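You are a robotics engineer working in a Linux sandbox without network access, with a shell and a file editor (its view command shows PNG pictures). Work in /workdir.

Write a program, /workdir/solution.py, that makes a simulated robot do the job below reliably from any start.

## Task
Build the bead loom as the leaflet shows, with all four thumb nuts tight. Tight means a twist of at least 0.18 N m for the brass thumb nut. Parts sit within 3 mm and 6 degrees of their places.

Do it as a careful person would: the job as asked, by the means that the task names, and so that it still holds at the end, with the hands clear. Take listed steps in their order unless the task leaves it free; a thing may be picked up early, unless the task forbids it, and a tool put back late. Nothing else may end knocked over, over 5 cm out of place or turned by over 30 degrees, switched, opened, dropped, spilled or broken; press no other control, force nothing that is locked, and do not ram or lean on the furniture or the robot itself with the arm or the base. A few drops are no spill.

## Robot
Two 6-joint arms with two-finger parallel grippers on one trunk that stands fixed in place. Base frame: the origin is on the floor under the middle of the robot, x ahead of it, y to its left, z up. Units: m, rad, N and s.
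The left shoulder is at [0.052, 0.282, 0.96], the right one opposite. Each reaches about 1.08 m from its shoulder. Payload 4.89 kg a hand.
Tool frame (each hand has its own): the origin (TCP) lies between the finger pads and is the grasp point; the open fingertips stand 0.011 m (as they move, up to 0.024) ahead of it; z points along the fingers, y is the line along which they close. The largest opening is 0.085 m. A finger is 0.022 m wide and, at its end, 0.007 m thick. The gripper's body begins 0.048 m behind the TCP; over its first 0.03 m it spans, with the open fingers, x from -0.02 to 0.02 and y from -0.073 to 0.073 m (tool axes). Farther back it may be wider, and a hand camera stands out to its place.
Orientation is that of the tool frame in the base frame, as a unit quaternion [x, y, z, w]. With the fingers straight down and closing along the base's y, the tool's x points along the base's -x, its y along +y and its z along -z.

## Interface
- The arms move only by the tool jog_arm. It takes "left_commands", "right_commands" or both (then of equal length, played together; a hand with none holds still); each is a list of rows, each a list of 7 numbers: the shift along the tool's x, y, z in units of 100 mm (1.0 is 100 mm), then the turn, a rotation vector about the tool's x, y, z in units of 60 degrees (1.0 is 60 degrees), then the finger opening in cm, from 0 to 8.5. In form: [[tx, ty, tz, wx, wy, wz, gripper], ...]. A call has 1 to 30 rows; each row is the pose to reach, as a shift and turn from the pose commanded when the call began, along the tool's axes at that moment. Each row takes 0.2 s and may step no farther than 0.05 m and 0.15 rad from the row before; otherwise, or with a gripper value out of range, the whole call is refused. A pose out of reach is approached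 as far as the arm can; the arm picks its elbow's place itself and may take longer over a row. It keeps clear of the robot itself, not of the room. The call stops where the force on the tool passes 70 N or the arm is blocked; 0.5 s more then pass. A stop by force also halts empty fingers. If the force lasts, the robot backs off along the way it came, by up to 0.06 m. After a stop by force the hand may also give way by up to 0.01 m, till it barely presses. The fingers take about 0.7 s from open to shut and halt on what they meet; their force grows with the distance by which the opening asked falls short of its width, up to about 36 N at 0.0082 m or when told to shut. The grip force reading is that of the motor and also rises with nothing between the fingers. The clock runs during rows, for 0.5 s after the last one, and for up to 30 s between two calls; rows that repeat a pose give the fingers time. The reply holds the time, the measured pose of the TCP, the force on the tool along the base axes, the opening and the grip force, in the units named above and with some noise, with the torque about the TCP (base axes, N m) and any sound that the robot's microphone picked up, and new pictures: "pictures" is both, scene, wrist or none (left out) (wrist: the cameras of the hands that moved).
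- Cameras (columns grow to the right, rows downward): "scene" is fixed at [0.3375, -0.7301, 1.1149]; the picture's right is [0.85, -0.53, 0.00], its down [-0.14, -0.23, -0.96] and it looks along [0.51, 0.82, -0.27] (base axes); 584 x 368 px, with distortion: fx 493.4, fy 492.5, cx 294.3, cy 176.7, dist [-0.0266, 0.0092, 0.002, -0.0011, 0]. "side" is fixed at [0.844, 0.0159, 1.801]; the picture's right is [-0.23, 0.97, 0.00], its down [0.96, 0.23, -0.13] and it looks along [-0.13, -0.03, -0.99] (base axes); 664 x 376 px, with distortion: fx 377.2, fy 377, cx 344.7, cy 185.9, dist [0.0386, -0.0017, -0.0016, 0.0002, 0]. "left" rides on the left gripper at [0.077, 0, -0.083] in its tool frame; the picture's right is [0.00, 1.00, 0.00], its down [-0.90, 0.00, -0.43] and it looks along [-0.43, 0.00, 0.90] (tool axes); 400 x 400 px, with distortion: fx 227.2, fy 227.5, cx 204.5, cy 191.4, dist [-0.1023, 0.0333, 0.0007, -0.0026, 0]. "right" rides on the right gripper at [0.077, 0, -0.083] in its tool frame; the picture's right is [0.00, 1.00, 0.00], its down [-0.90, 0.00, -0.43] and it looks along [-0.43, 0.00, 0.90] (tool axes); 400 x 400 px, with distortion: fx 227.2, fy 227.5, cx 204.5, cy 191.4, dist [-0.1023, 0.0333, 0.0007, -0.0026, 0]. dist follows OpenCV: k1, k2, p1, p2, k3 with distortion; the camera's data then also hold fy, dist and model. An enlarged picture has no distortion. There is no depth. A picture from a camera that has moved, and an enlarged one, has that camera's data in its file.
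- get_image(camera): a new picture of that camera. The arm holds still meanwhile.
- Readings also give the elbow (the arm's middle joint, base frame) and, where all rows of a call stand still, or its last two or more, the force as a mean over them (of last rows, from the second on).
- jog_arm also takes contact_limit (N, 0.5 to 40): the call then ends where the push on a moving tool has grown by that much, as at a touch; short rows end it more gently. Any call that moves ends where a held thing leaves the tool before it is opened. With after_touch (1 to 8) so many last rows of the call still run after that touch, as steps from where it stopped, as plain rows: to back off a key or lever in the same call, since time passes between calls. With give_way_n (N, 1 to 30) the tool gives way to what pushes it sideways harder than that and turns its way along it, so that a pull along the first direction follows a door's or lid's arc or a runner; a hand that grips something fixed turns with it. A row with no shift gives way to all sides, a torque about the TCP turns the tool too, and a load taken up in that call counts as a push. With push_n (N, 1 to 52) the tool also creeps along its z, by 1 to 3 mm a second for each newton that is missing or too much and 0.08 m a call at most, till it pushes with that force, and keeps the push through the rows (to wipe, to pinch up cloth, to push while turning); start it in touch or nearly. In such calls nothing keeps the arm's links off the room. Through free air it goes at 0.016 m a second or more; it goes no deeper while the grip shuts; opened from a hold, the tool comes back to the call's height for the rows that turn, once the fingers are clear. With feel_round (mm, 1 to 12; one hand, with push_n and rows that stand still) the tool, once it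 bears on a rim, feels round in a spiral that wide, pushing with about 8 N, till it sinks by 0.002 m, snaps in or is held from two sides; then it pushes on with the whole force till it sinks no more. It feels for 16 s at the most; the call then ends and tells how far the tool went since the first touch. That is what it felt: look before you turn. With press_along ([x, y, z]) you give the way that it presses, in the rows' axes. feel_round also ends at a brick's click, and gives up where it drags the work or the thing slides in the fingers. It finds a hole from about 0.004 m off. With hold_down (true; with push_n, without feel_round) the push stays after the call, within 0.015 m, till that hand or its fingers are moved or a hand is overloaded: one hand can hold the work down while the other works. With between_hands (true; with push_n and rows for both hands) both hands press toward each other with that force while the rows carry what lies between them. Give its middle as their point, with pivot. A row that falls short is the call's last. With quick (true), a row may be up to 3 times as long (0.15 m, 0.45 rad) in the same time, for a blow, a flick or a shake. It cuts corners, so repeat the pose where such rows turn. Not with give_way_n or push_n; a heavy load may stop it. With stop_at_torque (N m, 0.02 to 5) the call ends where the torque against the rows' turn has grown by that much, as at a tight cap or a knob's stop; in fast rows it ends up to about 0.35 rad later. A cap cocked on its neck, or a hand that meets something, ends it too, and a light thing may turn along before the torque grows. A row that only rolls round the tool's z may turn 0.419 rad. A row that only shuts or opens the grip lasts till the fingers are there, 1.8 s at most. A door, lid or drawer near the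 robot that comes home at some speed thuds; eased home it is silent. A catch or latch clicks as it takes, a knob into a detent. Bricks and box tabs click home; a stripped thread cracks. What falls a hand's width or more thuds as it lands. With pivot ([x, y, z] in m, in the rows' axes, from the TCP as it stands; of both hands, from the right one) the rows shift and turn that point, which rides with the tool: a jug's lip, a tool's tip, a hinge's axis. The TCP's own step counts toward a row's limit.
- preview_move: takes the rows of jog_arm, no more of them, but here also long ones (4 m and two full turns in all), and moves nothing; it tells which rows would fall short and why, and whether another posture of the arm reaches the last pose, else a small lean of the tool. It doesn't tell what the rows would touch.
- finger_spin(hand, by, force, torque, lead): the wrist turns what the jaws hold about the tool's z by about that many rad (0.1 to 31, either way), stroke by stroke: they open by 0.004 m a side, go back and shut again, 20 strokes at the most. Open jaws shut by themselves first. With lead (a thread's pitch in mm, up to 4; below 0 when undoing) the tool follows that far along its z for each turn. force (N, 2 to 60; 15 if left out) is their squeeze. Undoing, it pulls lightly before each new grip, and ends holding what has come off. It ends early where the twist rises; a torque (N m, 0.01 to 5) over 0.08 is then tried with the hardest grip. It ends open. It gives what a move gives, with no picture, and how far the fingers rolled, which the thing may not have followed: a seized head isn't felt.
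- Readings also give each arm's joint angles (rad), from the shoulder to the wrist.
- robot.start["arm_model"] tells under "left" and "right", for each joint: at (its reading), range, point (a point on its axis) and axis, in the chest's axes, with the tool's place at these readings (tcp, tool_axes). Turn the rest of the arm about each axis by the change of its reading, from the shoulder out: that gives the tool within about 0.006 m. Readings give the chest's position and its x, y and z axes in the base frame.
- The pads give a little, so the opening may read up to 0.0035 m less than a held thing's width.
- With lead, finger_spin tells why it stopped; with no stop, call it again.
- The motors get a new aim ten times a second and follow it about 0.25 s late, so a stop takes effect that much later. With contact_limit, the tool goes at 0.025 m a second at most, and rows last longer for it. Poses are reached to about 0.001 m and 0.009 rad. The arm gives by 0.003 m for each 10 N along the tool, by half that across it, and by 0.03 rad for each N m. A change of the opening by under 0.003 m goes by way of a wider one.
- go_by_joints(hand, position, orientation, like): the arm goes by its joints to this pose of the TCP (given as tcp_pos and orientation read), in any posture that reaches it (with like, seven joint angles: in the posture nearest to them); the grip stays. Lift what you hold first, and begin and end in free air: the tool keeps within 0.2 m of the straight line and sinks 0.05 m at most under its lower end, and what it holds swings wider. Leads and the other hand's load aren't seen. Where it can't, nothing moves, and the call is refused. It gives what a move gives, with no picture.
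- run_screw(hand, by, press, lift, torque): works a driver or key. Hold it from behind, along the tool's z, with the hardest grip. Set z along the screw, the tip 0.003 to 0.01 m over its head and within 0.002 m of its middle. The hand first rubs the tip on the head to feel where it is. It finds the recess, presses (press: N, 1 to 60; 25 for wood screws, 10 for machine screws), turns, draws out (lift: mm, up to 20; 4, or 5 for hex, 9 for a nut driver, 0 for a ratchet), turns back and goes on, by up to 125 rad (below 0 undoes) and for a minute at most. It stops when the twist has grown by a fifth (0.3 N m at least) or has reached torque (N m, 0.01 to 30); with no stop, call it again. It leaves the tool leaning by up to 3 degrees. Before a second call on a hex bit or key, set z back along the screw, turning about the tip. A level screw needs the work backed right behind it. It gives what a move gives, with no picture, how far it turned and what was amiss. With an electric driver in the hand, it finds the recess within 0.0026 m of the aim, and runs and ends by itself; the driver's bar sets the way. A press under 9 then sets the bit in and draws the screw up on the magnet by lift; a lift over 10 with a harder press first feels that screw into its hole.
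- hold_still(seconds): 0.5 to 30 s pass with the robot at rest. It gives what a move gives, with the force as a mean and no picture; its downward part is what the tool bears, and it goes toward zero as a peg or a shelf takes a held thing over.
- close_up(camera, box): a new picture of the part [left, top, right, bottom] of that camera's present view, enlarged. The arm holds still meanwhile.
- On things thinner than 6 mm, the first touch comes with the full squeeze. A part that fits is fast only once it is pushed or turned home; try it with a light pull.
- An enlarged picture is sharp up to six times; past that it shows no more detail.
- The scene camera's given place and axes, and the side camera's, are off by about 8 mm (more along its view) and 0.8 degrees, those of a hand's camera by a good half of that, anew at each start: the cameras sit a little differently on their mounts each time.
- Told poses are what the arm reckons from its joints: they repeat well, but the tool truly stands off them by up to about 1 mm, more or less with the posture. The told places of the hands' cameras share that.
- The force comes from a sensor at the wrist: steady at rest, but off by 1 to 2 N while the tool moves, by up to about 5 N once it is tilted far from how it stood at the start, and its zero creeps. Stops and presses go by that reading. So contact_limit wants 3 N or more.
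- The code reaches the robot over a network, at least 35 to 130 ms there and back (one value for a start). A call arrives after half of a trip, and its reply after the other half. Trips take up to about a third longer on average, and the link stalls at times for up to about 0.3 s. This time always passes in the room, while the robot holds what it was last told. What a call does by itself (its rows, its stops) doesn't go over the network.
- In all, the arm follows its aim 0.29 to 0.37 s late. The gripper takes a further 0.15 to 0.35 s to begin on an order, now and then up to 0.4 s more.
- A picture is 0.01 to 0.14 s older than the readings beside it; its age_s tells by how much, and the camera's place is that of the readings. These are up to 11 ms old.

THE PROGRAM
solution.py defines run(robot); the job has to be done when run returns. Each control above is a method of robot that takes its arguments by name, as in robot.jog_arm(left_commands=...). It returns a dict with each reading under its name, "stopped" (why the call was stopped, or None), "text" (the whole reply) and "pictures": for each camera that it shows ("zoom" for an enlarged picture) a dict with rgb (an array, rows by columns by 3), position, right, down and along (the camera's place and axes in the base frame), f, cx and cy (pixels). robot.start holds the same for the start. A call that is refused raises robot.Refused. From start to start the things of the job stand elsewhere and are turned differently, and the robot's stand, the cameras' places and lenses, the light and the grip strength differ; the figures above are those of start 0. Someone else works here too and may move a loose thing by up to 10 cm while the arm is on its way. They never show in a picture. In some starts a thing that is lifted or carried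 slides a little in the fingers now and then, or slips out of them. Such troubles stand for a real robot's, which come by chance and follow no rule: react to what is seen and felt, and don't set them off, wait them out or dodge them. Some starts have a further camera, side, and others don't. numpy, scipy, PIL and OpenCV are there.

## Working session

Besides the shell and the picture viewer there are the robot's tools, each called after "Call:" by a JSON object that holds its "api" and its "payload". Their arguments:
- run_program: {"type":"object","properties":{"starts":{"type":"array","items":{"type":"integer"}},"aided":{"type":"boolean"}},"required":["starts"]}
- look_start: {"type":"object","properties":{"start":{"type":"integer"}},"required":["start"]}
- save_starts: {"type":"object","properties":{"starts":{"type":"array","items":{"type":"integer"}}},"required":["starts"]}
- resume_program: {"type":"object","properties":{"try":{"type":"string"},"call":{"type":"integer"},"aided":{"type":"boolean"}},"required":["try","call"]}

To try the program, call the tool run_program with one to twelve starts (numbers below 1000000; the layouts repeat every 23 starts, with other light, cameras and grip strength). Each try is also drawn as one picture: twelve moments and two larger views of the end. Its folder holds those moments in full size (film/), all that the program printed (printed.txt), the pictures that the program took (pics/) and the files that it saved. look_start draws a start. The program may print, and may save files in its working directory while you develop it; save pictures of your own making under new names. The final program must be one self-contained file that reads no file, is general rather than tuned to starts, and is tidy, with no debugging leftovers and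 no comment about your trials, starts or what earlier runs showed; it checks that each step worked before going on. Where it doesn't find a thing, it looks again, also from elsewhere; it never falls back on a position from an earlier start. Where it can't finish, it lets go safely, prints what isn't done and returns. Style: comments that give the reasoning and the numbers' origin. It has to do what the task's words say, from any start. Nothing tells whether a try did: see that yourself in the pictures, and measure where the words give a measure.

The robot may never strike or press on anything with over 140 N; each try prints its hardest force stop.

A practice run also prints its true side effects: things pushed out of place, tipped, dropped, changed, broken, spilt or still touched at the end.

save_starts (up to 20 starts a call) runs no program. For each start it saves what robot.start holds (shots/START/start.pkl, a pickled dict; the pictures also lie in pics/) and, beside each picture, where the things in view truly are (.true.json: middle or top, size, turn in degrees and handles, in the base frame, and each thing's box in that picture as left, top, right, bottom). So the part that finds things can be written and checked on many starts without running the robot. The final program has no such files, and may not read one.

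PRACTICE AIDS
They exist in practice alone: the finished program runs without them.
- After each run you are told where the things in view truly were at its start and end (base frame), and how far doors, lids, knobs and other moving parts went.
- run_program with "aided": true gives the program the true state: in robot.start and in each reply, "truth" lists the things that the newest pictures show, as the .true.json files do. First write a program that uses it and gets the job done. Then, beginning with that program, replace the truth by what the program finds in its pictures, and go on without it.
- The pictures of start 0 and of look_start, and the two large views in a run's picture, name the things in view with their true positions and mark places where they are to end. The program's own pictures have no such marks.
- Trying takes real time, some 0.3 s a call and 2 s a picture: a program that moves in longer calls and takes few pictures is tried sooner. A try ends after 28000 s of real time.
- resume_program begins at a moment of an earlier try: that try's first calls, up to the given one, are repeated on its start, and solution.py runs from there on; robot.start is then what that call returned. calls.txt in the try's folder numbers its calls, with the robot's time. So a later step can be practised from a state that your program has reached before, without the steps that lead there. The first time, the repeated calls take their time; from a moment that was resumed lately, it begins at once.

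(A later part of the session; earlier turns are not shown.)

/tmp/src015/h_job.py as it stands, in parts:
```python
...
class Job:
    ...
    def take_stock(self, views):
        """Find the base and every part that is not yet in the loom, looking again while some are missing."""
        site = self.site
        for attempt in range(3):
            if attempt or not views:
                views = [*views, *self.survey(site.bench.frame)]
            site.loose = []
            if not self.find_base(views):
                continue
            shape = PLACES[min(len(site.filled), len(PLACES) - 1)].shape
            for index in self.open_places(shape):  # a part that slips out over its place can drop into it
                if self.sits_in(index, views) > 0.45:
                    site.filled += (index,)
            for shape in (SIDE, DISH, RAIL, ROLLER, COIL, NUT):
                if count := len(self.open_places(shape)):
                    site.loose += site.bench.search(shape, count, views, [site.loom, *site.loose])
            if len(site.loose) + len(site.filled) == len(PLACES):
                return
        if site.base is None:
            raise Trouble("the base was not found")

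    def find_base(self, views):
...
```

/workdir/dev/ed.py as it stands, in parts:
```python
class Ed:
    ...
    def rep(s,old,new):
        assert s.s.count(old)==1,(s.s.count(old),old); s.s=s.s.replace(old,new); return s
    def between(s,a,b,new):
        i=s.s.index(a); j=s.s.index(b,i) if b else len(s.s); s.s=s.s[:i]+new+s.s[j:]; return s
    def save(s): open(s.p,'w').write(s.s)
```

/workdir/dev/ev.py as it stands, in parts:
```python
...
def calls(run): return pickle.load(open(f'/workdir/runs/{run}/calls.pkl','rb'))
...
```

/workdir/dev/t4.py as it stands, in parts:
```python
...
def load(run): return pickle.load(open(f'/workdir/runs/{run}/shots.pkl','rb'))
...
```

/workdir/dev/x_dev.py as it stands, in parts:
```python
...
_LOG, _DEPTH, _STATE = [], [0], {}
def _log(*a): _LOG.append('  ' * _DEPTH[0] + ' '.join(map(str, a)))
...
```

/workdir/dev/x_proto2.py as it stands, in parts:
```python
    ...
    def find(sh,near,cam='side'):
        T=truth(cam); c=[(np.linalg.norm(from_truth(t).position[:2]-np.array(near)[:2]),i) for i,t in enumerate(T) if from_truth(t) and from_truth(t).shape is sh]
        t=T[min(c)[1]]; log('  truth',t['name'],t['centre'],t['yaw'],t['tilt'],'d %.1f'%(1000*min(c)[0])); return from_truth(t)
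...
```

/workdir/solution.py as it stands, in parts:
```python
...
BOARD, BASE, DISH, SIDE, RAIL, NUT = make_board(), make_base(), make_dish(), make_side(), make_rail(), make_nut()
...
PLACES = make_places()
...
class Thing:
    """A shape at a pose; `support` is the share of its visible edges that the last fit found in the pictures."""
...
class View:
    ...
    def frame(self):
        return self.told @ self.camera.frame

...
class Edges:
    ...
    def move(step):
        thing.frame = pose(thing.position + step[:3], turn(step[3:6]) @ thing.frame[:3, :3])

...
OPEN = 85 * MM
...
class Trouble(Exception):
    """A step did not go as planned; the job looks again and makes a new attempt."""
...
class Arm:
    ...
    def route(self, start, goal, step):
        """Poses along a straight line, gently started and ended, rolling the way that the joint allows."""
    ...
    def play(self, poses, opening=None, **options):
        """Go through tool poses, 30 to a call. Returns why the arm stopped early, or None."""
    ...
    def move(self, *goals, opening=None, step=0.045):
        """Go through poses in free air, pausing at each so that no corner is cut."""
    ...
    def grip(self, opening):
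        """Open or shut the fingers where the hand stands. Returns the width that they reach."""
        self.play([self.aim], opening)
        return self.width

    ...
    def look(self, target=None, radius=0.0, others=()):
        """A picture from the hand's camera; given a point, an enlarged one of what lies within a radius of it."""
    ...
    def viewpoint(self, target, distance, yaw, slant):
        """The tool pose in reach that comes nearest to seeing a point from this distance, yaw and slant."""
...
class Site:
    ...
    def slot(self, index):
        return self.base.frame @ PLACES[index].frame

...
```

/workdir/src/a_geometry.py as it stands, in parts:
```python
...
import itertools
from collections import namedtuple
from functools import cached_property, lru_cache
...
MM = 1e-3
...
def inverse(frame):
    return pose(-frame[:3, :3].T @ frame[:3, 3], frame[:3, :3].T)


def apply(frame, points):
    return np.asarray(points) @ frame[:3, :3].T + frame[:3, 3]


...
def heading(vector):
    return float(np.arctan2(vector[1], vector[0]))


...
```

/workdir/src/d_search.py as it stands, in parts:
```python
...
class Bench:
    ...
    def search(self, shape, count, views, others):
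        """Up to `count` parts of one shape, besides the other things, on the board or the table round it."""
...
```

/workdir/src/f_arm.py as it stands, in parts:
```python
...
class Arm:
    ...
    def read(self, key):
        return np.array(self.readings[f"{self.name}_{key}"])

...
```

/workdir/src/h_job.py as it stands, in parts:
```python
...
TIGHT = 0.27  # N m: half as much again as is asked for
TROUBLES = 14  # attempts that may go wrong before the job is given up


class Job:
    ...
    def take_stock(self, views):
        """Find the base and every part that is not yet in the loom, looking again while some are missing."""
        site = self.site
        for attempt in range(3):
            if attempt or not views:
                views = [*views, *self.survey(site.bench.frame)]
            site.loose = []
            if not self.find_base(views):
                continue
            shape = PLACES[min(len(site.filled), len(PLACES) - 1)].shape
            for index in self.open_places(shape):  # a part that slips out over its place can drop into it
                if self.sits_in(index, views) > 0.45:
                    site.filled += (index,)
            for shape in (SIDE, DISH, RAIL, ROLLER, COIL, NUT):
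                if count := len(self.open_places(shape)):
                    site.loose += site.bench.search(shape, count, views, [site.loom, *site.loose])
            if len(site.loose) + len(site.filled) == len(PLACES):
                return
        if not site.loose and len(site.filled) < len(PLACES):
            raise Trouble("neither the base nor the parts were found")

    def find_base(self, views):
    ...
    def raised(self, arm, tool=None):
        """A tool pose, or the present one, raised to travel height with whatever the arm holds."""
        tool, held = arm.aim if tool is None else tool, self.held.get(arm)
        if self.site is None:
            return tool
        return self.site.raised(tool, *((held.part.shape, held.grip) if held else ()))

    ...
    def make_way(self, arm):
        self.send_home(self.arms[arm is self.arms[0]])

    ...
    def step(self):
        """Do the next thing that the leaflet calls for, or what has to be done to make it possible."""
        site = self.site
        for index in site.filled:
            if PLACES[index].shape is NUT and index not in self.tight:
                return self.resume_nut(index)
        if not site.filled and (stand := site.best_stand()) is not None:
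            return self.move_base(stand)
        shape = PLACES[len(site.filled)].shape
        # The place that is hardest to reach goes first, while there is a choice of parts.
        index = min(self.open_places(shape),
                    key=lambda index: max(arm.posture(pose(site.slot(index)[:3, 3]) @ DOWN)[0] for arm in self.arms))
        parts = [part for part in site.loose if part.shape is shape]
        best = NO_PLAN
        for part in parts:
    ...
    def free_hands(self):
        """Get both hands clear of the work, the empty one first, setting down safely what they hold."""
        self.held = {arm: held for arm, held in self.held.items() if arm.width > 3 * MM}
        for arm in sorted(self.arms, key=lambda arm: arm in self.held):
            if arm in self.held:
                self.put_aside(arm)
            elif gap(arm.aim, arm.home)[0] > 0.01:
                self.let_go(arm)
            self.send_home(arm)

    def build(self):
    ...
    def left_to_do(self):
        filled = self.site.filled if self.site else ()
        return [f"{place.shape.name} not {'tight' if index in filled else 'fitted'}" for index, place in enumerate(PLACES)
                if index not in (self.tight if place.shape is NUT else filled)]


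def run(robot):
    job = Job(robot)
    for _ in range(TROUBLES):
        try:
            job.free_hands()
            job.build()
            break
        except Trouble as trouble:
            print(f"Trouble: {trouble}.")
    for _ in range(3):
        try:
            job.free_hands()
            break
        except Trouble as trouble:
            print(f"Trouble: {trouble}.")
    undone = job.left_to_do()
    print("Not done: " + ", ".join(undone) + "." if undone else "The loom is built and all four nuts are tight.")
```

View /workdir/runs/018_start4/film.png

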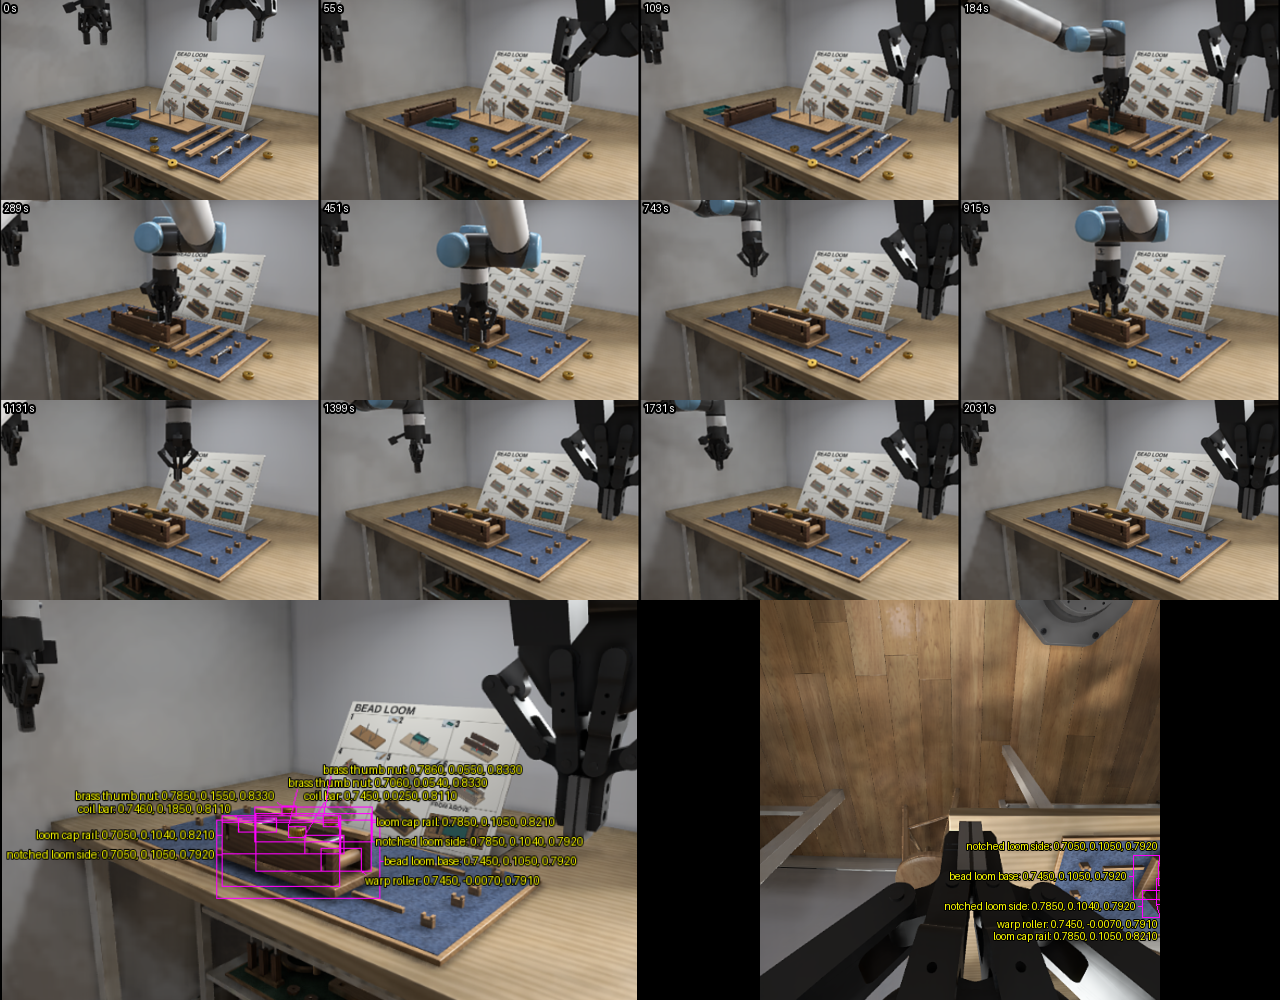

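```bash
cd /workdir; sed -n '369,384p;491,530p;560,600p;626,643p;772,792p' runs/018_start4/log.txt | cut -c1-220
```

```text
> fetch [right rail@[810.5 -65.5 762.5] yaw -0.0 tilt 0.0 s=0.96 err [ 0.5 -0.5  0.5] true yaw 0.0 tilt 0 cost 0.12 lean 0.00]
  #195 t=374.6 R 21rows  [823.  -65.8 808.4] F [-0.9  0.   0.5] Tz -0.020 w 36.0 j 0.27 
  > sight right rail@[810.5 -65.5 762.5] yaw -0.0 tilt 0.0 s=0.96 err [ 0.5 -0.5  0.5] true yaw 0.0 tilt 0
    #196 t=None get_image {'camera': 'right'}
  < sight = T[810.4 -65.2 762.5]/0.0/0.0 err [ 0.4 -0.2  0.5] true yaw 0.0 tilt 0
  #197 t=375.8 R 2rows  [822.3 -64.8 793.2] F [-0.5  0.5  0.6] Tz 0.000 w 36.0 j 0.27 
  > take [right rail@[810.4 -65.2 762.5] yaw 0.0 tilt 0.0 s=0.96 err [ 0.4 -0.2  0.5] true yaw 0.0 tilt 0 cost 0.12 lean 0.00] T[822.4 -65.2 783.9]/-180.0/0.0
    #198 t=377.1 R 3rows {'contact_limit': 4} [822.3 -64.8 783.1] F [-1.1  0.1  0.6] Tz -0.010 w 36.0 j 0.28 
    #199 t=378.4 R 1rows  [822.3 -64.8 783. ] F [-1.3  0.4  0.6] Tz -0.020 w 16.1 j 0.28 
  #200 t=379.7 R 3rows  [822.4 -65.  794.9] F [-0.9 -0.2 -0.5] Tz 0.020 w 16.1 j 0.28 
< fetch = True 
> insert [right rail@[810.4 -65.2 762.5] yaw 0.0 tilt 0.0 s=0.96 err [  0.4  -0.2 -11.5] true yaw 0.0 tilt 0 cost 0.12 lean 0.00] 8
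  #201 t=381.8 R 20rows  [810.1 -44.4 872. ] F [-0.3 -0.1  0.3] Tz -0.040 w 0.0 j 0.12 STOP stopped in row 8 (right hand): the held thing left the tool; the comma
  !! the right arm was stopped (stopped in row 8 (right hand): the held thing left the tool; the commanded pose is now the measured one)
> free_hands
  #202 t=382.9 R 2rows  [809.3 -44.5 896.9] F [-0.9  0.3  0. ] Tz 0.000 w 0.0 j 0.12 
> relocate [right nut@[ 710.3 -274.3  747.5] yaw 8.6 tilt 0.0 s=0.92 err [0.3 0.7 0.5] true yaw -155.0 tilt 0 cost 0.00 lean 0.00]
  > fetch [right nut@[ 710.3 -274.3  747.5] yaw 8.6 tilt 0.0 s=0.92 err [0.3 0.7 0.5] true yaw -155.0 tilt 0 cost 0.00 lean 0.00]
    #273 t=557.5 R 30rows  [ 712.6 -266.6  870.3] F [-0.6  0.6  0.4] Tz 0.020 w 42.5 j 0.06 
    #274 t=559.4 R 6rows  [ 710.6 -274.1  795.3] F [0.1 0.2 0.5] Tz 0.010 w 42.5 j 0.13 
    > sight right nut@[ 710.3 -274.3  747.5] yaw 8.6 tilt 0.0 s=0.92 err [0.3 0.7 0.5] true yaw -155.0 tilt 0
      #275 t=None close_up {'camera': 'right', 'box': [146, 148, 271, 273]}
    < sight = T[ 710.9 -274.8  747.5]/1.0/0.0 err [0.9 0.2 0.5] true yaw -155.0 tilt 0
    #276 t=560.7 R 2rows  [ 711.3 -274.9  780.8] F [-0.5 -0.2  0.7] Tz 0.030 w 42.5 j 0.13 
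    > take [right nut@[ 710.9 -274.8  747.5] yaw 1.0 tilt 0.0 s=0.92 err [0.9 0.2 0.5] true yaw -155.0 tilt 0 cost 0.00 lean 0.00] T[ 710.9 -274.8  768.9]/173.6/0.0
      #277 t=562.1 R 4rows {'contact_limit': 4} [ 711.4 -274.6  768.5] F [-0.2  0.1  0.9] Tz 0.020 w 42.5 j 0.13 
      #278 t=563.6 R 1rows  [ 711.4 -274.6  768.4] F [-0.4  0.6  0.5] Tz 0.030 w 25.9 j 0.13 
    #279 t=564.9 R 3rows  [ 710.8 -274.   780.2] F [-0.9  0.5  0.2] Tz -0.010 w 25.9 j 0.13 
  < fetch = True 
  > set_down right T[ 669.9 -195.5  778.9]/-165.1/0.0
    #280 t=567.5 R 9rows  [ 670.6 -195.7  875.7] F [-0.7  0.6  0.1] Tz 0.010 w 25.9 j -0.12 
    #281 t=569.7 R 19rows {'contact_limit': 4} [ 670.4 -195.6  844.6] F [-0.9  0.9  0.2] Tz -0.010 w 0.0 j -0.12 STOP stopped in row 9 (right hand): the held thing left the tool; the comma
    #282 t=571.2 R 4rows  [ 670.7 -195.9  870.2] F [-0.6  0.7  0.2] Tz -0.010 w 0.0 j -0.12 
    > sight right nut@[ 669.5 -195.6  758. ] yaw 14.9 tilt 0.0 s=0.92 err [0.5 0.4 1. ] true yaw -111.0 tilt 0
      #283 t=None close_up {'camera': 'right', 'box': [163, 129, 252, 218]}
    < sight = T[ 670.2 -195.6  757.5]/12.8/0.0 err [1.2 0.4 0.5] true yaw -111.0 tilt 0
> fetch [left nut@[ 670.2 -195.6  757.5] yaw 12.8 tilt 0.0 s=0.92 err [1.2 0.4 0.5] true yaw -111.0 tilt 0 cost 0.00 lean 0.00]
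  #284 t=574.7 R 13rows  [ 459.9 -419.9 1008.4] F [0.1 0.7 0.4] Tz -0.020 w 0.0 j -0.35 
  #285 t=580.0 L 23rows  [ 670.3 -195.3  805. ] F [-1.   0.9 -0.7] Tz 0.000 w 42.0 j 0.08 
  > sight left nut@[ 670.2 -195.6  757.5] yaw 12.8 tilt 0.0 s=0.92 err [1.2 0.4 0.5] true yaw -111.0 tilt 0
    #286 t=None close_up {'camera': 'left', 'box': [141, 141, 264, 265]}
  < sight = T[ 669.  -196.2  757.5]/-8.9/0.0 err [ 0.  -0.2  0.5] true yaw -111.0 tilt 0
  #287 t=581.3 L 2rows  [ 669.3 -196.2  790.8] F [-1.   0.5 -1. ] Tz 0.010 w 42.0 j 0.08 
  > take [left nut@[ 669.  -196.2  757.5] yaw -8.9 tilt 0.0 s=0.92 err [ 0.  -0.2  0.5] true yaw -111.0 tilt 0 cost 0.00 lean 0.00] T[ 669.  -196.2  778.9]/147.8/0.0
    #288 t=582.8 L 4rows {'contact_limit': 4} [ 669.3 -196.   778.3] F [-1.5  0.4 -0.3] Tz 0.000 w 42.0 j 0.08 
    #289 t=584.7 L 1rows  [ 669.5 -195.9  778.4] F [-0.7  0.5 -0.1] Tz 0.000 w 25.7 j 0.08 
  #290 t=586.0 L 3rows  [ 669.5 -196.1  790.1] F [-0.5  0.6 -2. ] Tz -0.010 w 4.3 j 0.08 
  !! the nut is not between the fingers
> free_hands
  > put_aside left
    #291 t=587.0 L 9rows  [ 669.6 -196.   791.9] F [-0.5 -0.2 -0.6] Tz -0.010 w 0.0 j 0.08 STOP stopped in row 2 (left hand): the held thing left the tool; the comman
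    !! the left arm was stopped (stopped in row 2 (left hand): the held thing left the tool; the commanded pose is now the measured one)
  !! the left arm was stopped (stopped in row 2 (left hand): the held thing left the tool; the commanded pose is now the measured one)
> free_hands
  #292 t=588.7 L 5rows  [ 669.4 -196.   872. ] F [-0.5  0.2 -1. ] Tz -0.010 w 0.0 j 0.08 
  #293 t=593.4 L 20rows  [ 459.6  419.7 1010.6] F [-0.6  0.6 -1.4] Tz 0.010 w 0.0 j -0.34 
> fetch [left nut@[ 670.2 -195.2  757.5] yaw -1.2 tilt 0.0 s=0.82 err [1.2 0.8 0.5] true yaw -106.0 tilt 0 cost 0.70 lean 0.00]
  #315 t=633.9 R 16rows  [ 459.9 -419.9 1009. ] F [-0.5  0.3 -0.1] Tz -0.030 w 0.0 j -0.35 
  #316 t=639.2 L 23rows  [ 670.2 -194.9  806.9] F [-1.3  0.4  0. ] Tz 0.010 w 34.8 j 0.09 
  > sight left nut@[ 670.2 -195.2  757.5] yaw -1.2 tilt 0.0 s=0.82 err [1.2 0.8 0.5] true yaw -106.0 tilt 0
    #317 t=None close_up {'camera': 'left', 'box': [141, 141, 264, 263]}
  < sight = T[ 669.  -196.   757.5]/-3.4/0.0 err [ 0.  -0.   0.5] true yaw -106.0 tilt 0
  #318 t=640.5 L 2rows  [ 669.7 -196.1  792.1] F [-0.7  0.4 -0.2] Tz 0.000 w 34.8 j 0.09 
  > take [left nut@[ 669.  -196.   757.5] yaw -3.4 tilt 0.0 s=0.82 err [ 0.  -0.   0.5] true yaw -106.0 tilt 0 cost 0.70 lean 0.00] T[ 669.  -196.   778.9]/148.8/0.0
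    #319 t=642.0 L 4rows {'contact_limit': 4} [ 670.  -196.   778.6] F [-0.4  0.8 -1. ] Tz 0.010 w 34.8 j 0.09 
    #320 t=643.5 L 1rows  [ 670.  -195.9  778.6] F [-0.8  1.1 -0.7] Tz 0.010 w 25.2 j 0.09 
  #321 t=644.8 L 3rows  [ 669.4 -195.6  790.4] F [-0.7  1.2 -0.8] Tz -0.010 w 25.2 j 0.09 
< fetch = True 
> start_nut [left nut@[ 669.  -196.   757.5] yaw -3.4 tilt 0.0 s=0.82 err [  0.   -1.  -11.5] true yaw -106.0 tilt 1 cost 0.70 lean 0.00] 10
  #322 t=651.5 L 30rows  [775.7 127.1 888.2] F [-0.3 -0.3 -1. ] Tz 0.000 w 25.2 j 2.63 
  #323 t=653.0 L 4rows  [784.5 154.3 889.5] F [-0.5 -0.3 -0.7] Tz -0.010 w 25.2 j 2.85 
  > align left T[ 50. -40.  83.]/0.0/0.0
    #324 t=None get_image {'camera': 'left'}
    #325 t=None close_up {'camera': 'left', 'box': [129, 154, 276, 302]}
    > see_held left . = nut@[787.  152.4 868. ] yaw 152.6 tilt 0.3 s=0.85 err [ 2.  -1.6  4. ] true yaw 78.0 tilt 1 
    > refit_loom . . = 0.6532 base@[745.4 103.2 750.5] yaw 90.6 tilt 0.0 s=0.75 err [-0.6 -0.8  0.5] true yaw -90.0 tilt 0
  < align = T[782.4 155.4 855. ]/-26.7/0.1 
  #326 t=654.4 L 2rows  [782.  156.1 865.8] F [-0.5  0.6 -1. ] Tz 0.010 w 25.2 j 2.85 
  #327 t=655.7 L 9rows {'contact_limit': 4} [782.1 156.1 865.7] F [-0.4  0.5  0.4] Tz 0.000 w 25.2 j 2.85 STOP stopped in row 4 (left hand): the force on the tool changed by as much
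  !! the nut does not sit on its stud
> free_hands
  > put_aside left
    #328 t=656.8 L 2rows  [782.  156.3 875.2] F [-0.2  1.  -1. ] Tz -0.010 w 25.2 j 2.85 
    > set_down left T[841.  164.1 778.6]/164.9/0.0
      #329 t=663.6 L 30rows  [840.6 164.  875.5] F [-0.9  0.4 -0.9] Tz 0.000 w 25.2 j -0.10 
      #330 t=668.1 L 19rows {'contact_limit': 4} [840.2 164.6 784.6] F [-0.9  0.1  0.2] Tz 0.020 w 25.2 j -0.10 
      #331 t=669.3 L 6rows {'contact_limit': 4} [840.3 164.7 782.2] F [-0.7  0.7 -0.2] Tz 0.010 w 25.2 j -0.10 STOP stopped in row 3 (left hand): the force on the tool changed by as much
      #332 t=670.6 L 1rows  [840.3 164.7 782.2] F [-0.3  0.1 -0.4] Tz 0.020 w 35.5 j -0.11 
      #333 t=672.3 L 5rows  [840.1 164.6 871.8] F [-0.5  0.6 -0.4] Tz -0.010 w 35.5 j -0.11 
      > sight left nut@[840.3 164.3 757.5] yaw -15.1 tilt 0.0 s=0.82 err [ 0.3 -0.7  0.5] true yaw -90.0 tilt 0
        #334 t=None close_up {'camera': 'left', 'box': [160, 124, 247, 211]}
      < sight = T[840.2 164.3 757.5]/-0.0/0.0 err [ 0.2 -0.7  0.5] true yaw -90.0 tilt 0
  #335 t=676.2 L 15rows  [ 458.7  419.6 1010.1] F [-0.4  0.  -0.7] Tz 0.000 w 35.5 j -0.34 
> take_stock .
  > survey T[810.2 124.3 750.5]/-0.1/0.0
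    #336 t=678.9 L 10rows  [745.  484.3 970.4] F [-1.  -0.2 -1.3] Tz 0.000 w 35.5 j -0.28 
    #337 t=None get_image {'camera': 'left'}
> fetch [left nut@[840.  164.8 757.5] yaw 7.3 tilt 0.0 s=0.83 err [-0.  -0.2  0.5] true yaw -90.0 tilt 0 cost 1.20 lean 0.00]
  #357 t=718.3 R 17rows  [ 459.1 -419.3 1009.5] F [0.7 0.2 0.4] Tz 0.000 w 0.0 j -0.34 
  #358 t=722.8 L 18rows  [840.1 164.6 806.5] F [-1.1  0.4 -0.8] Tz -0.010 w 42.5 j 0.01 
  > sight left nut@[840.  164.8 757.5] yaw 7.3 tilt 0.0 s=0.83 err [-0.  -0.2  0.5] true yaw -90.0 tilt 0
    #359 t=None close_up {'camera': 'left', 'box': [142, 140, 265, 263]}
  < sight = T[839.8 165.  757.5]/9.3/0.0 err [-0.2  0.   0.5] true yaw -90.0 tilt 0
  #360 t=724.0 L 2rows  [839.2 165.3 790.8] F [-1.   0.5 -0.6] Tz 0.010 w 42.5 j 0.01 
  > take [left nut@[839.8 165.  757.5] yaw 9.3 tilt 0.0 s=0.83 err [-0.2  0.   0.5] true yaw -90.0 tilt 0 cost 1.20 lean 0.00] T[839.8 165.  778.9]/172.3/0.0
    #361 t=725.5 L 4rows {'contact_limit': 4} [839.8 164.3 779.6] F [-1.3  0.3 -0.5] Tz 0.010 w 42.5 j 0.01 
    #362 t=727.8 L 1rows  [839.8 164.3 779.6] F [-0.7  0.3 -0.8] Tz 0.000 w 25.7 j 0.02 
  #363 t=729.1 L 3rows  [839.7 164.5 791.2] F [-0.5  0.7 -1.7] Tz -0.010 w 25.7 j 0.02 
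< fetch = True 
> start_nut [left nut@[839.8 165.  757.5] yaw 9.3 tilt 0.0 s=0.83 err [ -0.2   0.  -11.5] true yaw -90.0 tilt 1 cost 1.20 lean 0.00] 10
  #364 t=731.2 L 30rows  [836.7 165.1 876.7] F [ 0.1  0.4 -0.4] Tz -0.010 w 0.0 j 0.18 STOP stopped in row 8 (left hand): the held thing left the tool; the comman
  !! the left arm was stopped (stopped in row 8 (left hand): the held thing left the tool; the commanded pose is now the measured one)
> free_hands
  #365 t=732.3 L 2rows  [836.3 164.2 902.1] F [ 0.   0.  -0.3] Tz -0.010 w 0.0 j 0.18 
  #366 t=736.7 L 14rows  [ 460.8  420.6 1009.1] F [-0.5 -0.6 -0.5] Tz 0.000 w 0.0 j -0.34 
> relocate [left nut@[ 634.3 -101.5  749.4] yaw -70.3 tilt 19.5 s=0.92 err [ 1.3 -0.5  0.4] true yaw 86.0 tilt 22 cost 0.40 lean 0.34]
  > fetch [left nut@[ 634.3 -101.5  749.4] yaw -70.3 tilt 19.5 s=0.92 err [ 1.3 -0.5  0.4] true yaw 86.0 tilt 22 cost 0.40 lean 0.34]
    #459 t=987.7 R 30rows  [ 459.5 -419.4 1009.6] F [-0.2  1.   0.1] Tz -0.010 w 0.0 j -0.34 
    #460 t=988.6 R 1rows  [ 459.6 -419.2 1009.7] F [-0.4  1.3  0.3] Tz -0.010 w 0.0 j -0.34 
    #461 t=993.3 L 20rows  [ 620.4 -107.   800.4] F [-0.1 -0.1 -0.1] Tz 0.000 w 42.5 j 0.47 
    > sight left nut@[ 634.3 -101.5  749.4] yaw -70.3 tilt 19.5 s=0.92 err [ 1.3 -0.5  0.4] true yaw 86.0 tilt 22
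      #462 t=None close_up {'camera': 'left', 'box': [141, 135, 262, 256]}
    < sight = T[ 633.3 -101.9  749.4]/-67.9/20.0 err [ 0.3 -0.9  0.4] true yaw 86.0 tilt 22
    #463 t=994.8 L 2rows  [ 623.8 -106.   785.4] F [ 0.3 -0.2  0.8] Tz 0.000 w 42.5 j 0.47 
    > take [left nut@[ 633.3 -101.9  749.4] yaw -67.9 tilt 20.0 s=0.92 err [ 0.3 -0.9  0.4] true yaw 86.0 tilt 22 cost 0.40 lean 0.34] T[ 625.5 -105.   772.4]/168.2/20.0
      #464 t=996.3 L 4rows {'contact_limit': 4} [ 627.7 -104.1  772.2] F [-1.  -0.1  0. ] Tz -0.010 w 42.5 j 0.46 
      #465 t=997.8 L 1rows  [ 627.6 -104.1  772.3] F [-1.2  0.6  0.1] Tz -0.050 w 25.9 j 0.46 
    #466 t=999.1 L 3rows  [ 627.5 -104.3  784.2] F [-0.6 -0.2 -1. ] Tz -0.020 w 25.9 j 0.46 
  < fetch = True 
  > set_down left T[670.  -95.5 781.9]/149.9/0.0
    #467 t=1001.1 L 12rows  [ 635.6 -102.6  882.1] F [ 0.5 -0.8 -0.8] Tz 0.030 w 0.0 j 0.38 STOP stopped in row 8 (left hand): the held thing left the tool; the comman
    !! the left arm was stopped (stopped in row 8 (left hand): the held thing left the tool; the commanded pose is now the measured one)
  !! the left arm was stopped (stopped in row 8 (left hand): the held thing left the tool; the commanded pose is now the measured one)
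> free_hands
  #468 t=1002.2 L 2rows  [ 628.6 -105.   906.1] F [-0.2 -0.4 -1. ] Tz -0.010 w 0.0 j 0.39 
  #469 t=1006.3 L 17rows  [ 459.4  420.  1009.5] F [-1.5  0.8 -1.4] Tz 0.010 w 0.0 j -0.35 
```

```bash
cd /workdir; for d in runs/01[5-8]_start*; do [ -f $d/log.txt ] || continue; echo "== $d grips: $(grep -c '^ *> take \[' $d/log.txt)"; python3 - $d/log.txt <<'E'
import sys,re
L=open(sys.argv[1]).read().split('\n')
part=None;tg=None;zg=None
for i,l in enumerate(L):
    m=re.match(r' *> take \[(\w+) ([a-z ]+)@',l)
    if m: part=m.group(2); 
    m=re.search(r'#\d+ t=([\d.]+) ([LR]) (\d+)rows.*?\[ *([-\d.]+) +([-\d.]+) +([-\d.]+) *\].* w ([\d.]+)',l)
    if m:
        t,z,w=float(m.group(1)),float(m.group(6)),float(m.group(7))
        if i>=2 and re.match(r' *> take \[',L[i-2]): tg,zg=t,z
        if 'held thing' in l: print('   slip',part,'dt %.1f'%(t-tg),'dz %.0f'%(z-zg),l[l.find('STOP'):][:40], m.group(3),'rows')
    if 'not between' in l and l.strip().startswith('!!'): print('   notbetween',part,'dt %.1f'%(t-tg),'dz %.0f'%(z-zg))
    if 'see_held' in l and 'err' in l:
        m=re.search(r'= ([a-z ]+)@.*s=([\d.]+) err \[ *([-\d.]+) +([-\d.]+) +([-\d.]+) *\].*tilt (\d+)',l)
        if m and (max(abs(float(m.group(k))) for k in (3,4,5))>2.5): print('   heldErr',l.strip()[:170])
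E
done 2>&1 | head -120
```

```text
== runs/015_start18 grips: 6
   heldErr > see_held right . = dish@[802.5  19.8 855.7] yaw 90.6 tilt 0.5 s=0.71 err [-0.5  2.8 -0.3] true yaw 91.0 tilt 0
== runs/015_start2 grips: 4
== runs/015_start3 grips: 6
== runs/015_start6 grips: 7
== runs/016_start13 grips: 22
   slip nut dt 4.6 dz 98 STOP stopped in row 13 (left hand): the  13 rows
   heldErr > see_held right . = coil bar@[759.8 184.3 850.9] yaw -0.5 tilt 14.4 s=0.82 err [ 2.8  1.3 -4.1] true yaw -90.0 tilt 32
   heldErr > see_held right . = coil bar@[756.8 183.1 853.2] yaw -0.2 tilt 14.5 s=0.82 err [ 2.8  1.1 -2.8] true yaw -91.0 tilt 32
   heldErr > see_held right . = coil bar@[757.2 182.6 851.9] yaw -0.4 tilt 14.5 s=0.85 err [ 3.2  0.6 -3.1] true yaw -91.0 tilt 32
   heldErr > see_held right . = rail@[797.9 105.5 844.8] yaw 88.8 tilt 5.0 s=0.71 err [ 1.9  3.5 -7.2] true yaw 89.0 tilt 0
   slip nut dt 3.7 dz 98 STOP stopped in row 9 (left hand): the h 27 rows
   heldErr > see_held right . = nut@[718.  149.4 868. ] yaw -164.7 tilt 2.6 s=0.94 err [3.  0.4 0. ] true yaw 86.0 tilt 0
== runs/016_start3 grips: 15
   heldErr > see_held right . = coil bar@[809.7 -60.5 850.2] yaw 0.3 tilt 1.6 s=0.70 err [ 0.7  0.5 -3.8] true yaw -90.0 tilt 19
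   heldErr > see_held right . = nut@[769.6  79.1 867.6] yaw -170.5 tilt 0.5 s=0.81 err [ 0.6  3.1 -0.4] true yaw 94.0 tilt 0
== runs/016_start7 grips: 20
   slip side dt 3.4 dz 97 STOP stopped in row 8 (left hand): the h 20 rows
   heldErr > see_held left . = side@[759.1  24.6 889.5] yaw 1.8 tilt 44.8 s=0.49 err [-41.9  -3.4  -2.5] true yaw 2.0 tilt 54
   heldErr > see_held right . = side@[773.5   1.2 870.9] yaw 89.3 tilt 0.1 s=0.44 err [ -1.5 -42.8  -1.1] true yaw 89.0 tilt 1
   heldErr > see_held right . = side@[773.6  10.5 871.6] yaw 88.8 tilt 1.1 s=0.53 err [ -1.4 -33.5   1.6] true yaw 89.0 tilt 0
   heldErr > see_held right . = side@[773.8   0.1 873.6] yaw 89.0 tilt 0.6 s=0.55 err [ -1.2 -33.9   0.6] true yaw 89.0 tilt 0
   heldErr > see_held right . = nut@[850.8 -53.6 867.2] yaw 179.7 tilt 0.4 s=0.83 err [-2.2 -2.6 -0.8] true yaw -159.0 tilt 0
== runs/016_start9 grips: 12
   heldErr > see_held right . = coil bar@[776.8 -12.2 849.3] yaw 0.0 tilt 1.6 s=0.91 err [ 2.8  0.8 -4.7] true yaw -90.0 tilt 21
   heldErr > see_held right . = coil bar@[772.4 -11.7 850.8] yaw -0.7 tilt 1.3 s=0.88 err [ 2.4  0.3 -4.2] true yaw -92.0 tilt 21
   heldErr > see_held right . = coil bar@[773.2 -12.4 850.8] yaw -0.6 tilt 1.2 s=0.85 err [ 2.2  0.6 -3.2] true yaw -91.0 tilt 20
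   heldErr > see_held right . = coil bar@[774.4 147.8 854.8] yaw -0.1 tilt 14.5 s=0.51 err [-5.6  1.8 -6.2] true yaw 92.0 tilt 11
   heldErr > see_held right . = coil bar@[776.1 146.8 854.4] yaw -0.8 tilt 14.7 s=0.58 err [-4.9  1.8 -6.6] true yaw 92.0 tilt 10
   heldErr > see_held right . = coil bar@[775.1 148.1 854.8] yaw -0.7 tilt 14.6 s=0.53 err [-4.9  1.1 -6.2] true yaw 92.0 tilt 10
== runs/017_start0 grips: 16
== runs/017_start11 grips: 19
== runs/017_start12 grips: 20
== runs/017_start17 grips: 15
== runs/017_start2 grips: 14
   slip rail dt 3.5 dz 89 STOP stopped in row 8 (left hand): the h 20 rows
== runs/017_start5 grips: 19
   notbetween rail dt 1.3 dz 12
   slip rail dt 2.1 dz 12 STOP stopped in row 2 (right hand): the  5 rows
== runs/018_start0 grips: 17
== runs/018_start1 grips: 16
== runs/018_start4 grips: 21
   slip rail dt 3.4 dz 89 STOP stopped in row 8 (right hand): the  20 rows
   slip nut dt 6.1 dz 76 STOP stopped in row 9 (right hand): the  19 rows
   notbetween nut dt 1.3 dz 12
   slip nut dt 2.3 dz 14 STOP stopped in row 2 (left hand): the h 9 rows
   heldErr > see_held left . = nut@[787.  152.4 868. ] yaw 152.6 tilt 0.3 s=0.85 err [ 2.  -1.6  4. ] true yaw 78.0 tilt 1
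   slip nut dt 3.4 dz 97 STOP stopped in row 8 (left hand): the h 30 rows
   slip nut dt 3.3 dz 110 STOP stopped in row 8 (left hand): the h 12 rows
```

```bash
cd /workdir; cat dev/ed.py; cat dev/ev.py; cat dev/cases.py; python3 -c "import mujoco" 2>&1 | tail -1; python3 - <<'E'
import pickle
c=pickle.load(open('/workdir/runs/018_start4/calls.pkl','rb'))
for t in c[0][2]['truth']: print(t)
E
```

```text
class Ed:
    def __init__(s,p): s.p='/workdir/src/'+p; s.s=open(s.p).read()
    def rep(s,old,new):
        assert s.s.count(old)==1,(s.s.count(old),old); s.s=s.s.replace(old,new); return s
    def between(s,a,b,new):
        i=s.s.index(a); j=s.s.index(b,i) if b else len(s.s); s.s=s.s[:i]+new+s.s[j:]; return s
    def save(s): open(s.p,'w').write(s.s)
# helpers to evaluate the present vision code on saved cases
from common import *
from cases import unpack
import functools,types
NAMES={s.name:s for s in(BOARD,BASE,DISH,SIDE,RAIL,NUT,ROLLER,COIL,RACKS,TABLE,LEAFLET)}
def TH(t): return Thing(make_loom(t[2]) if t[0]=='loom' else make_hand(t[2]) if t[0]=='hand' else NAMES[t[0]],t[1].copy())
@functools.lru_cache(2)
def calls(run): return pickle.load(open(f'/workdir/runs/{run}/calls.pkl','rb'))
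@functools.lru_cache(40)
def _vw(run,call):
    C=calls(run); p,=unpack(C[call][2])['pictures'].values(); v=View(p); name=C[call][1]['camera']
    tool=lambda r:pose(r[name+'_tcp_pos'],Rotation.from_quat(r[name+'_orientation']).as_matrix())
    last=[r for m,a,r in C[:call] if not isinstance(r,str) and name+'_tcp_pos' in r][-1]
    v.told=tool(last)@inverse(tool(C[0][2]))@View(unpack(C[0][2])['pictures'][name]).told
    return v
def VW(c):
    out=[]
    for v in c['views']:
        w=_vw(c['run'],v['call']); w.camera.frame,w.camera.felt,w.hands=v['cam'],v['felt'],[TH(h) for h in v['hands']]; out.append(w)
    return out
def cases(kind,*pats):
    return [c for p in pats or [''] for f in sorted(glob.glob(f'/workdir/runs/{p}*/cases.pkl')) for c in pickle.load(open(f,'rb')) if c['kind']==kind]
def true(c,thing):
    name={'loom':'base'}.get(thing.shape.name,thing.shape.name).split()[-1]
    T=[t for t in c['truth'] or [] if t['name'].split()[-1]==name]
    if not T: return None
    t=min(T,key=lambda t:np.linalg.norm(np.array(t['centre'])-thing.position)); th=from_truth(t); th.tilt=t['tilt'] if thing.shape not in(ROLLER,COIL) else 0
    return th
def err(c,thing):
    t=true(c,thing)
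    if t is None: return None
    dy=0 if thing.shape is NUT else (np.degrees(heading(thing.frame[:,0])-heading(t.frame[:,0]))+90)%180-90
    return np.r_[(thing.position-t.position)*1000,dy,np.degrees(tilt(thing.frame))-t.tilt]
def job(c):
    j=Job.__new__(Job); j.site=s=Site(Bench(c['bench']),[]); s.base=Thing(BASE,c['base'].copy()); s.filled=c['filled']; s.loose=[TH(p) for p in c['loose']]; j.held={}; return j
# cases.py RUN...: replays a try with its own solution.py and saves the inputs of every vision step in a neutral form
import sys,glob,pickle,os,io,contextlib,cv2,numpy as np
def unpack(r):
    r=dict(r)
    if r.get('pictures'): r['pictures']={k:dict(p,rgb=cv2.imdecode(np.frombuffer(p['rgb'],np.uint8),1)) for k,p in r['pictures'].items()}
    return r
class End(BaseException): pass
class Replay:
    class Refused(Exception): pass
    def __init__(s,d): s.calls=pickle.load(open(d+'/calls.pkl','rb')); s.start=unpack(s.calls[0][2]); s.n=0; s.truth=s.start.get('truth'); s.pics={}
    def __getattr__(s,name):
        def g(**k):
            s.n+=1
            if s.n>=len(s.calls): raise End()
            m,a,r=s.calls[s.n]; assert m==name,(s.n,m,name)
            if isinstance(r,str): raise s.Refused(r)
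            if r.get('pictures'): s.truth=r.get('truth')
            return unpack(r)
        return g
def collect(d):
    G={}; exec(compile(open(d+'/solution.py').read().split('# ================= development')[0],'s','exec'),G); R=Replay(d); out=[]; J=[None]; depth=[0]
    looms={}; ml=G['make_loom']
    def make_loom(f): s=ml(f); looms[id(s)]=f; return s
    G['make_loom']=make_loom
    hands={}; mh=G['make_hand']
    def make_hand(f): s=mh(f); hands[id(s)]=f; return s
    G['make_hand']=make_hand
    th=lambda t:(t.shape.name,t.frame.copy(),looms.get(id(t.shape),hands.get(id(t.shape))))
    oi=G['View'].__init__
    def vi(s,*a,**k): oi(s,*a,**k); s.call=R.n
    G['View'].__init__=vi
    vw=lambda v:dict(call=v.call,cam=v.camera.frame.copy(),felt=v.camera.felt,hands=[th(h) for h in v.hands])
    def hook(cls,name,f):
        old=getattr(G[cls],name)
        def g(self,*a,**k):
            c=f(self,*a,**k) if not depth[0] else None
            if c: c.update(kind=name,n=R.n,truth=R.truth,run=os.path.basename(d)); out.append(c)
            depth[0]+=1
            try: return old(self,*a,**k)
            finally: depth[0]-=1
        setattr(G[cls],name,g)
    site=lambda j:dict(bench=j.site.bench.frame.copy(),base=j.site.base.frame.copy() if j.site.base else None,filled=j.site.filled,loose=[th(p) for p in j.site.loose])
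    hook('Bench','search',lambda s,shape,count,views,others:dict(bench=s.frame.copy(),shape=shape.name,count=count,views=[vw(v) for v in views],others=[th(o) for o in others]))
    hook('Bench','refine',lambda s,t,views,others,rough=False:dict(bench=s.frame.copy(),thing=th(t),views=[vw(v) for v in views],others=[th(o) for o in others]))
    hook('Job','see_held',lambda s,arm,view,others=():dict(site(s),tool=arm.tool,thing=(s.held[arm].part.shape.name,arm.tool@G['inverse'](s.held[arm].grip.frame),None),views=[vw(view)],others=[th(o) for o in others]))
    hook('Job','refit_loom',lambda s,views,others=():dict(site(s),views=[vw(v) for v in views],others=[th(o) for o in others]))
    hook('Job','sits_in',lambda s,index,views:dict(site(s),index=index,views=[vw(v) for v in views]))
    with contextlib.redirect_stdout(io.StringIO()):
        try: G['run'](R)
        except BaseException as e: err=repr(e)
        else: err=''
    pickle.dump(out,open(d+'/cases.pkl','wb')); print(d,len(out),R.n,len(R.calls),err[:80])
if __name__=='__main__':
    for p in sys.argv[1:]:
        for d in sorted(glob.glob(f'/workdir/runs/{p}*')):
            if not os.path.exists(d+'/cases.pkl'): collect(d)
{'name': 'bead loom base', 'centre': [0.875, 0.125, 0.792], 'size': [0.28, 0.114, 0.083], 'yaw': -90.0, 'tilt': 0, 'foot_top_z': [0.75, 0.833]}
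{'name': 'teal bead dish', 'centre': [0.746, 0.229, 0.759], 'size': [0.11, 0.056, 0.018], 'yaw': -69.0, 'tilt': 0, 'foot_top_z': [0.75, 0.768]}
{'name': 'notched loom side', 'centre': [0.777, 0.329, 0.775], 'size': [0.26, 0.016, 0.05], 'yaw': -177.0, 'tilt': 0, 'foot_top_z': [0.75, 0.8]}
{'name': 'loom cap rail', 'centre': [0.81, -0.065, 0.762], 'size': [0.26, 0.016, 0.009], 'yaw': 0.0, 'tilt': 0, 'foot_top_z': [0.758, 0.767]}
{'name': 'warp roller', 'centre': [0.885, 0.434, 0.766], 'size': [0.022, 0.1, 0.022], 'yaw': -90.0, 'tilt': 15, 'foot_top_z': [0.752, 0.779]}
{'name': 'coil bar', 'centre': [0.885, -0.181, 0.766], 'size': [0.013, 0.1, 0.013], 'yaw': -90.0, 'tilt': 15, 'foot_top_z': [0.758, 0.774]}
{'name': 'notched loom side', 'centre': [0.81, 0.37, 0.775], 'size': [0.26, 0.016, 0.05], 'yaw': 0.0, 'tilt': 0, 'foot_top_z': [0.75, 0.8]}
{'name': 'loom cap rail', 'centre': [0.81, -0.115, 0.762], 'size': [0.26, 0.016, 0.009], 'yaw': 0.0, 'tilt': 0, 'foot_top_z': [0.758, 0.767]}
{'name': 'warp roller', 'centre': [0.75, 0.434, 0.766], 'size': [0.022, 0.1, 0.022], 'yaw': -90.0, 'tilt': 15, 'foot_top_z': [0.752, 0.779]}
{'name': 'coil bar', 'centre': [0.75, -0.181, 0.766], 'size': [0.013, 0.1, 0.013], 'yaw': -90.0, 'tilt': 15, 'foot_top_z': [0.758, 0.774]}
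{'name': 'brass thumb nut', 'centre': [0.707, 0.035, 0.757], 'size': [0.026, 0.026, 0.014], 'yaw': -124.0, 'tilt': 0, 'foot_top_z': [0.75, 0.764]}
{'name': 'brass thumb nut', 'centre': [0.634, -0.101, 0.749], 'size': [0.026, 0.026, 0.014], 'yaw': 87.0, 'tilt': 23, 'foot_top_z': [0.736, 0.762]}
{'name': 'brass thumb nut', 'centre': [0.853, -0.269, 0.747], 'size': [0.026, 0.026, 0.014], 'yaw': -142.0, 'tilt': 0, 'foot_top_z': [0.74, 0.754]}
{'name': 'brass thumb nut', 'centre': [0.659, -0.013, 0.757], 'size': [0.026, 0.026, 0.014], 'yaw': -22.0, 'tilt': 0, 'foot_top_z': [0.75, 0.764]}
{'name': 'blue bead board', 'centre': [0.81, 0.125, 0.753], 'size': [0.72, 0.33, 0.027], 'yaw': -90.0, 'tilt': 0, 'foot_top_z': [0.74, 0.767]}
```

```bash
cd /workdir/dev; python3 - <<'E'
from ed import Ed
e=Ed('h_job.py')
e.rep("""TROUBLES = 14  # attempts that may go wrong before the job is given up
""","""PATIENCE = 7  # attempts at one part that may go wrong before the job is given up
""")
e.rep("""        if not site.loose and len(site.filled) < len(PLACES):
            raise Trouble("neither the base nor the parts were found")
""","""        if site.base is None:
            raise Trouble("the base was not found")
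""")
e.rep("""        self.held = {arm: held for arm, held in self.held.items() if arm.width > 3 * MM}
""","""        self.held = {arm: held for arm, held in self.held.items() if arm.grip(0) > 3 * MM}
""")
e.rep("""        if not site.filled and (stand""","""        if not site.filled and site.loose and (stand""")
e.between("def run(robot):",None,'''def run(robot):
    job, troubles = Job(robot), Counter()
    while max(troubles.values(), default=0) < PATIENCE:
        try:
            job.free_hands()
            job.build()
            break
        except Trouble as trouble:
            print(f"Trouble: {trouble}.")
            troubles[len(job.left_to_do())] += 1
    for _ in range(3):
        try:
            job.free_hands()
            break
        except Trouble as trouble:
            print(f"Trouble: {trouble}.")
    undone = job.left_to_do()
    print("Not done: " + ", ".join(undone) + "." if undone else "The loom is built and all four nuts are tight.")
''')
e.save()
Ed('a_geometry.py').rep("from collections import namedtuple","from collections import Counter, namedtuple").save()
E
cat > y_stress.py <<'E'


# ================= stress mode (development only): the fingers are opened on the way, to practise the recovery
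STRESS = dict(p=0.6, where=(0.6, 0.4, 0.0), first=0, most=1, stop=13)
#STRESS_SETTINGS
class _End(BaseException): pass
_drops, _rng = Counter(), [None]
_travel, _stock = Job.travel, Job.take_stock
def _stress_travel(self, arm, goal, opening=None):
    if _rng[0] is None: _rng[0] = np.random.default_rng(int(abs(self.site.bench.frame[:2, 3].sum()) * 1e6) + STRESS.get('seed', 0))
    rng, held, n = _rng[0], self.held.get(arm), len(self.site.filled)
    if n >= STRESS['stop']: raise _End()
    if held is None or held.part.shape is BASE or n < STRESS['first'] or _drops[n] >= STRESS['most'] or rng.random() > STRESS['p']:
        return _travel(self, arm, goal, opening)
    _drops[n] += 1
    self.make_way(arm)
    up = [*arm.route(arm.aim, self.raised(arm), 0.045), self.raised(arm)]
    over = [*arm.route(self.raised(arm), self.raised(arm, goal), 0.045), self.raised(arm, goal)]
    kind = rng.choice(3, p=STRESS['where'])
    poses = up + over + 3 * over[-1:]
    cut = [len(up) + rng.integers(-1, 2), len(up) + int(len(over) * rng.uniform(0.15, 0.6)), len(up) + int(len(over) * rng.uniform(0.6, 1.15))][kind]
    arm.play(poses[:cut]) if cut > 26 else None
    first = cut if cut > 26 else 0
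    rows, start = [], arm.aim
    todo = poses[first:cut + 3] or [arm.aim]
    class _R:  # opens the fingers part-way through one call
        def __getattr__(s, name): return getattr(real, name)
        def jog_arm(s, **k):
            for row in k[arm.name + '_commands'][cut - first:]: row[6] = min(8.5, held.grip.width * 100 + 2.5)
            return real.jog_arm(**k)
    real, arm.robot = arm.robot, _R()
    try: arm.play(todo)
    finally: arm.robot = real
    arm.opening = min(OPEN, held.grip.width + 0.025)
    del self.held[arm]
    _STATE['dropped'] = held.part.shape
    _log('DROP', held.part.shape.name, 'kind', kind, 'at', arm.tool[:3, 3] * 1000, 'on base', apply(inverse(self.site.base.frame), arm.tool[:3, 3]) * 1000)
    raise Trouble(f'stress drop of the {held.part.shape.name} kind {kind}')
def _snapshot(self):
    s = self.site
    return dict(call=len(_STATE['robot'].calls) - 1, bench=s.bench.frame, base=s.base.frame if s.base else None, filled=s.filled, tight=set(self.tight), surveys=self.surveys,
                arms=[dict(aim=a.aim, opening=a.opening, cam=a.camera.frame, felt=a.camera.felt) for a in self.arms])
def _stress_stock(self, views):
    if not views: _STATE['robot'].calls[0][1].setdefault('snaps', []).append(_snapshot(self))
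    n0 = len(_STATE['robot'].calls)
    _stock(self, views)
    site, seen = self.site, {}
    for m, a, r in _STATE['robot'].calls[n0:][-24:]:
        if not isinstance(r, str) and r.get('pictures'):
            for t in r.get('truth') or []: seen[t['name'], tuple(t['centre'])] = t
    known = [*site.loose, *(Thing(PLACES[i].shape, site.slot(i)) for i in site.filled)]
    for t in seen.values():
        name = t['name'].split()[-1]
        if name in ('board', 'base'): continue
        d = min([np.linalg.norm(k.position - t['centre']) for k in known if k.shape.name.split()[-1] == name], default=9)
        if d > 3.5 * MM or (t['tilt'] > 5 and name not in ('roller', 'bar')):
            _log('TRUTH', 'MISSED' if d > 3.5 * MM else 'ok', t['name'], np.array(t['centre']) * 1000, 'on base', apply(inverse(site.base.frame), t['centre']) * 1000, t['yaw'], t['tilt'], t['foot_top_z'], 'd %.1f' % (d * 1000))
    if len(site.loose) + len(site.filled) < len(PLACES):
        _log('LOST', len(site.loose), len(site.filled))
        for arm, sign in zip(self.arms, (1, -1)):
            self.make_way(arm)
            for yaw, slant, along in ((0, 0.3, 0), (0.9 * sign, 0.45, 0.05 * sign), (-0.9 * sign, 0.45, 0.05 * sign), (0, 0.7, 0.08 * sign)):
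                tool = arm.viewpoint(site.base.position + along * Y + 0.04 * Z, 0.26, heading(site.bench.frame[:, 0]) + yaw, slant)
                if tool is not None:
                    arm.move(self.raised(arm), tool); arm.look()
        raise _End()
Job.travel, Job.take_stock = _stress_travel, _stress_stock
E
cat > stress.sh <<'E'
#!/bin/bash
# stress.sh "python dict update"
cd /workdir; sed "s/^#STRESS_SETTINGS/STRESS.update($1)/" dev/y_stress.py > /tmp/y.py; dev/build.sh dev/x_dev.py /tmp/y.py "${@:2}"
E
chmod +x stress.sh; ./stress.sh "p=0.7, where=(0.6,0.4,0.0)"; grep -n "STRESS.update" ../solution.py
```

```text
1872:STRESS.update(p=0.7, where=(0.6,0.4,0.0))
```

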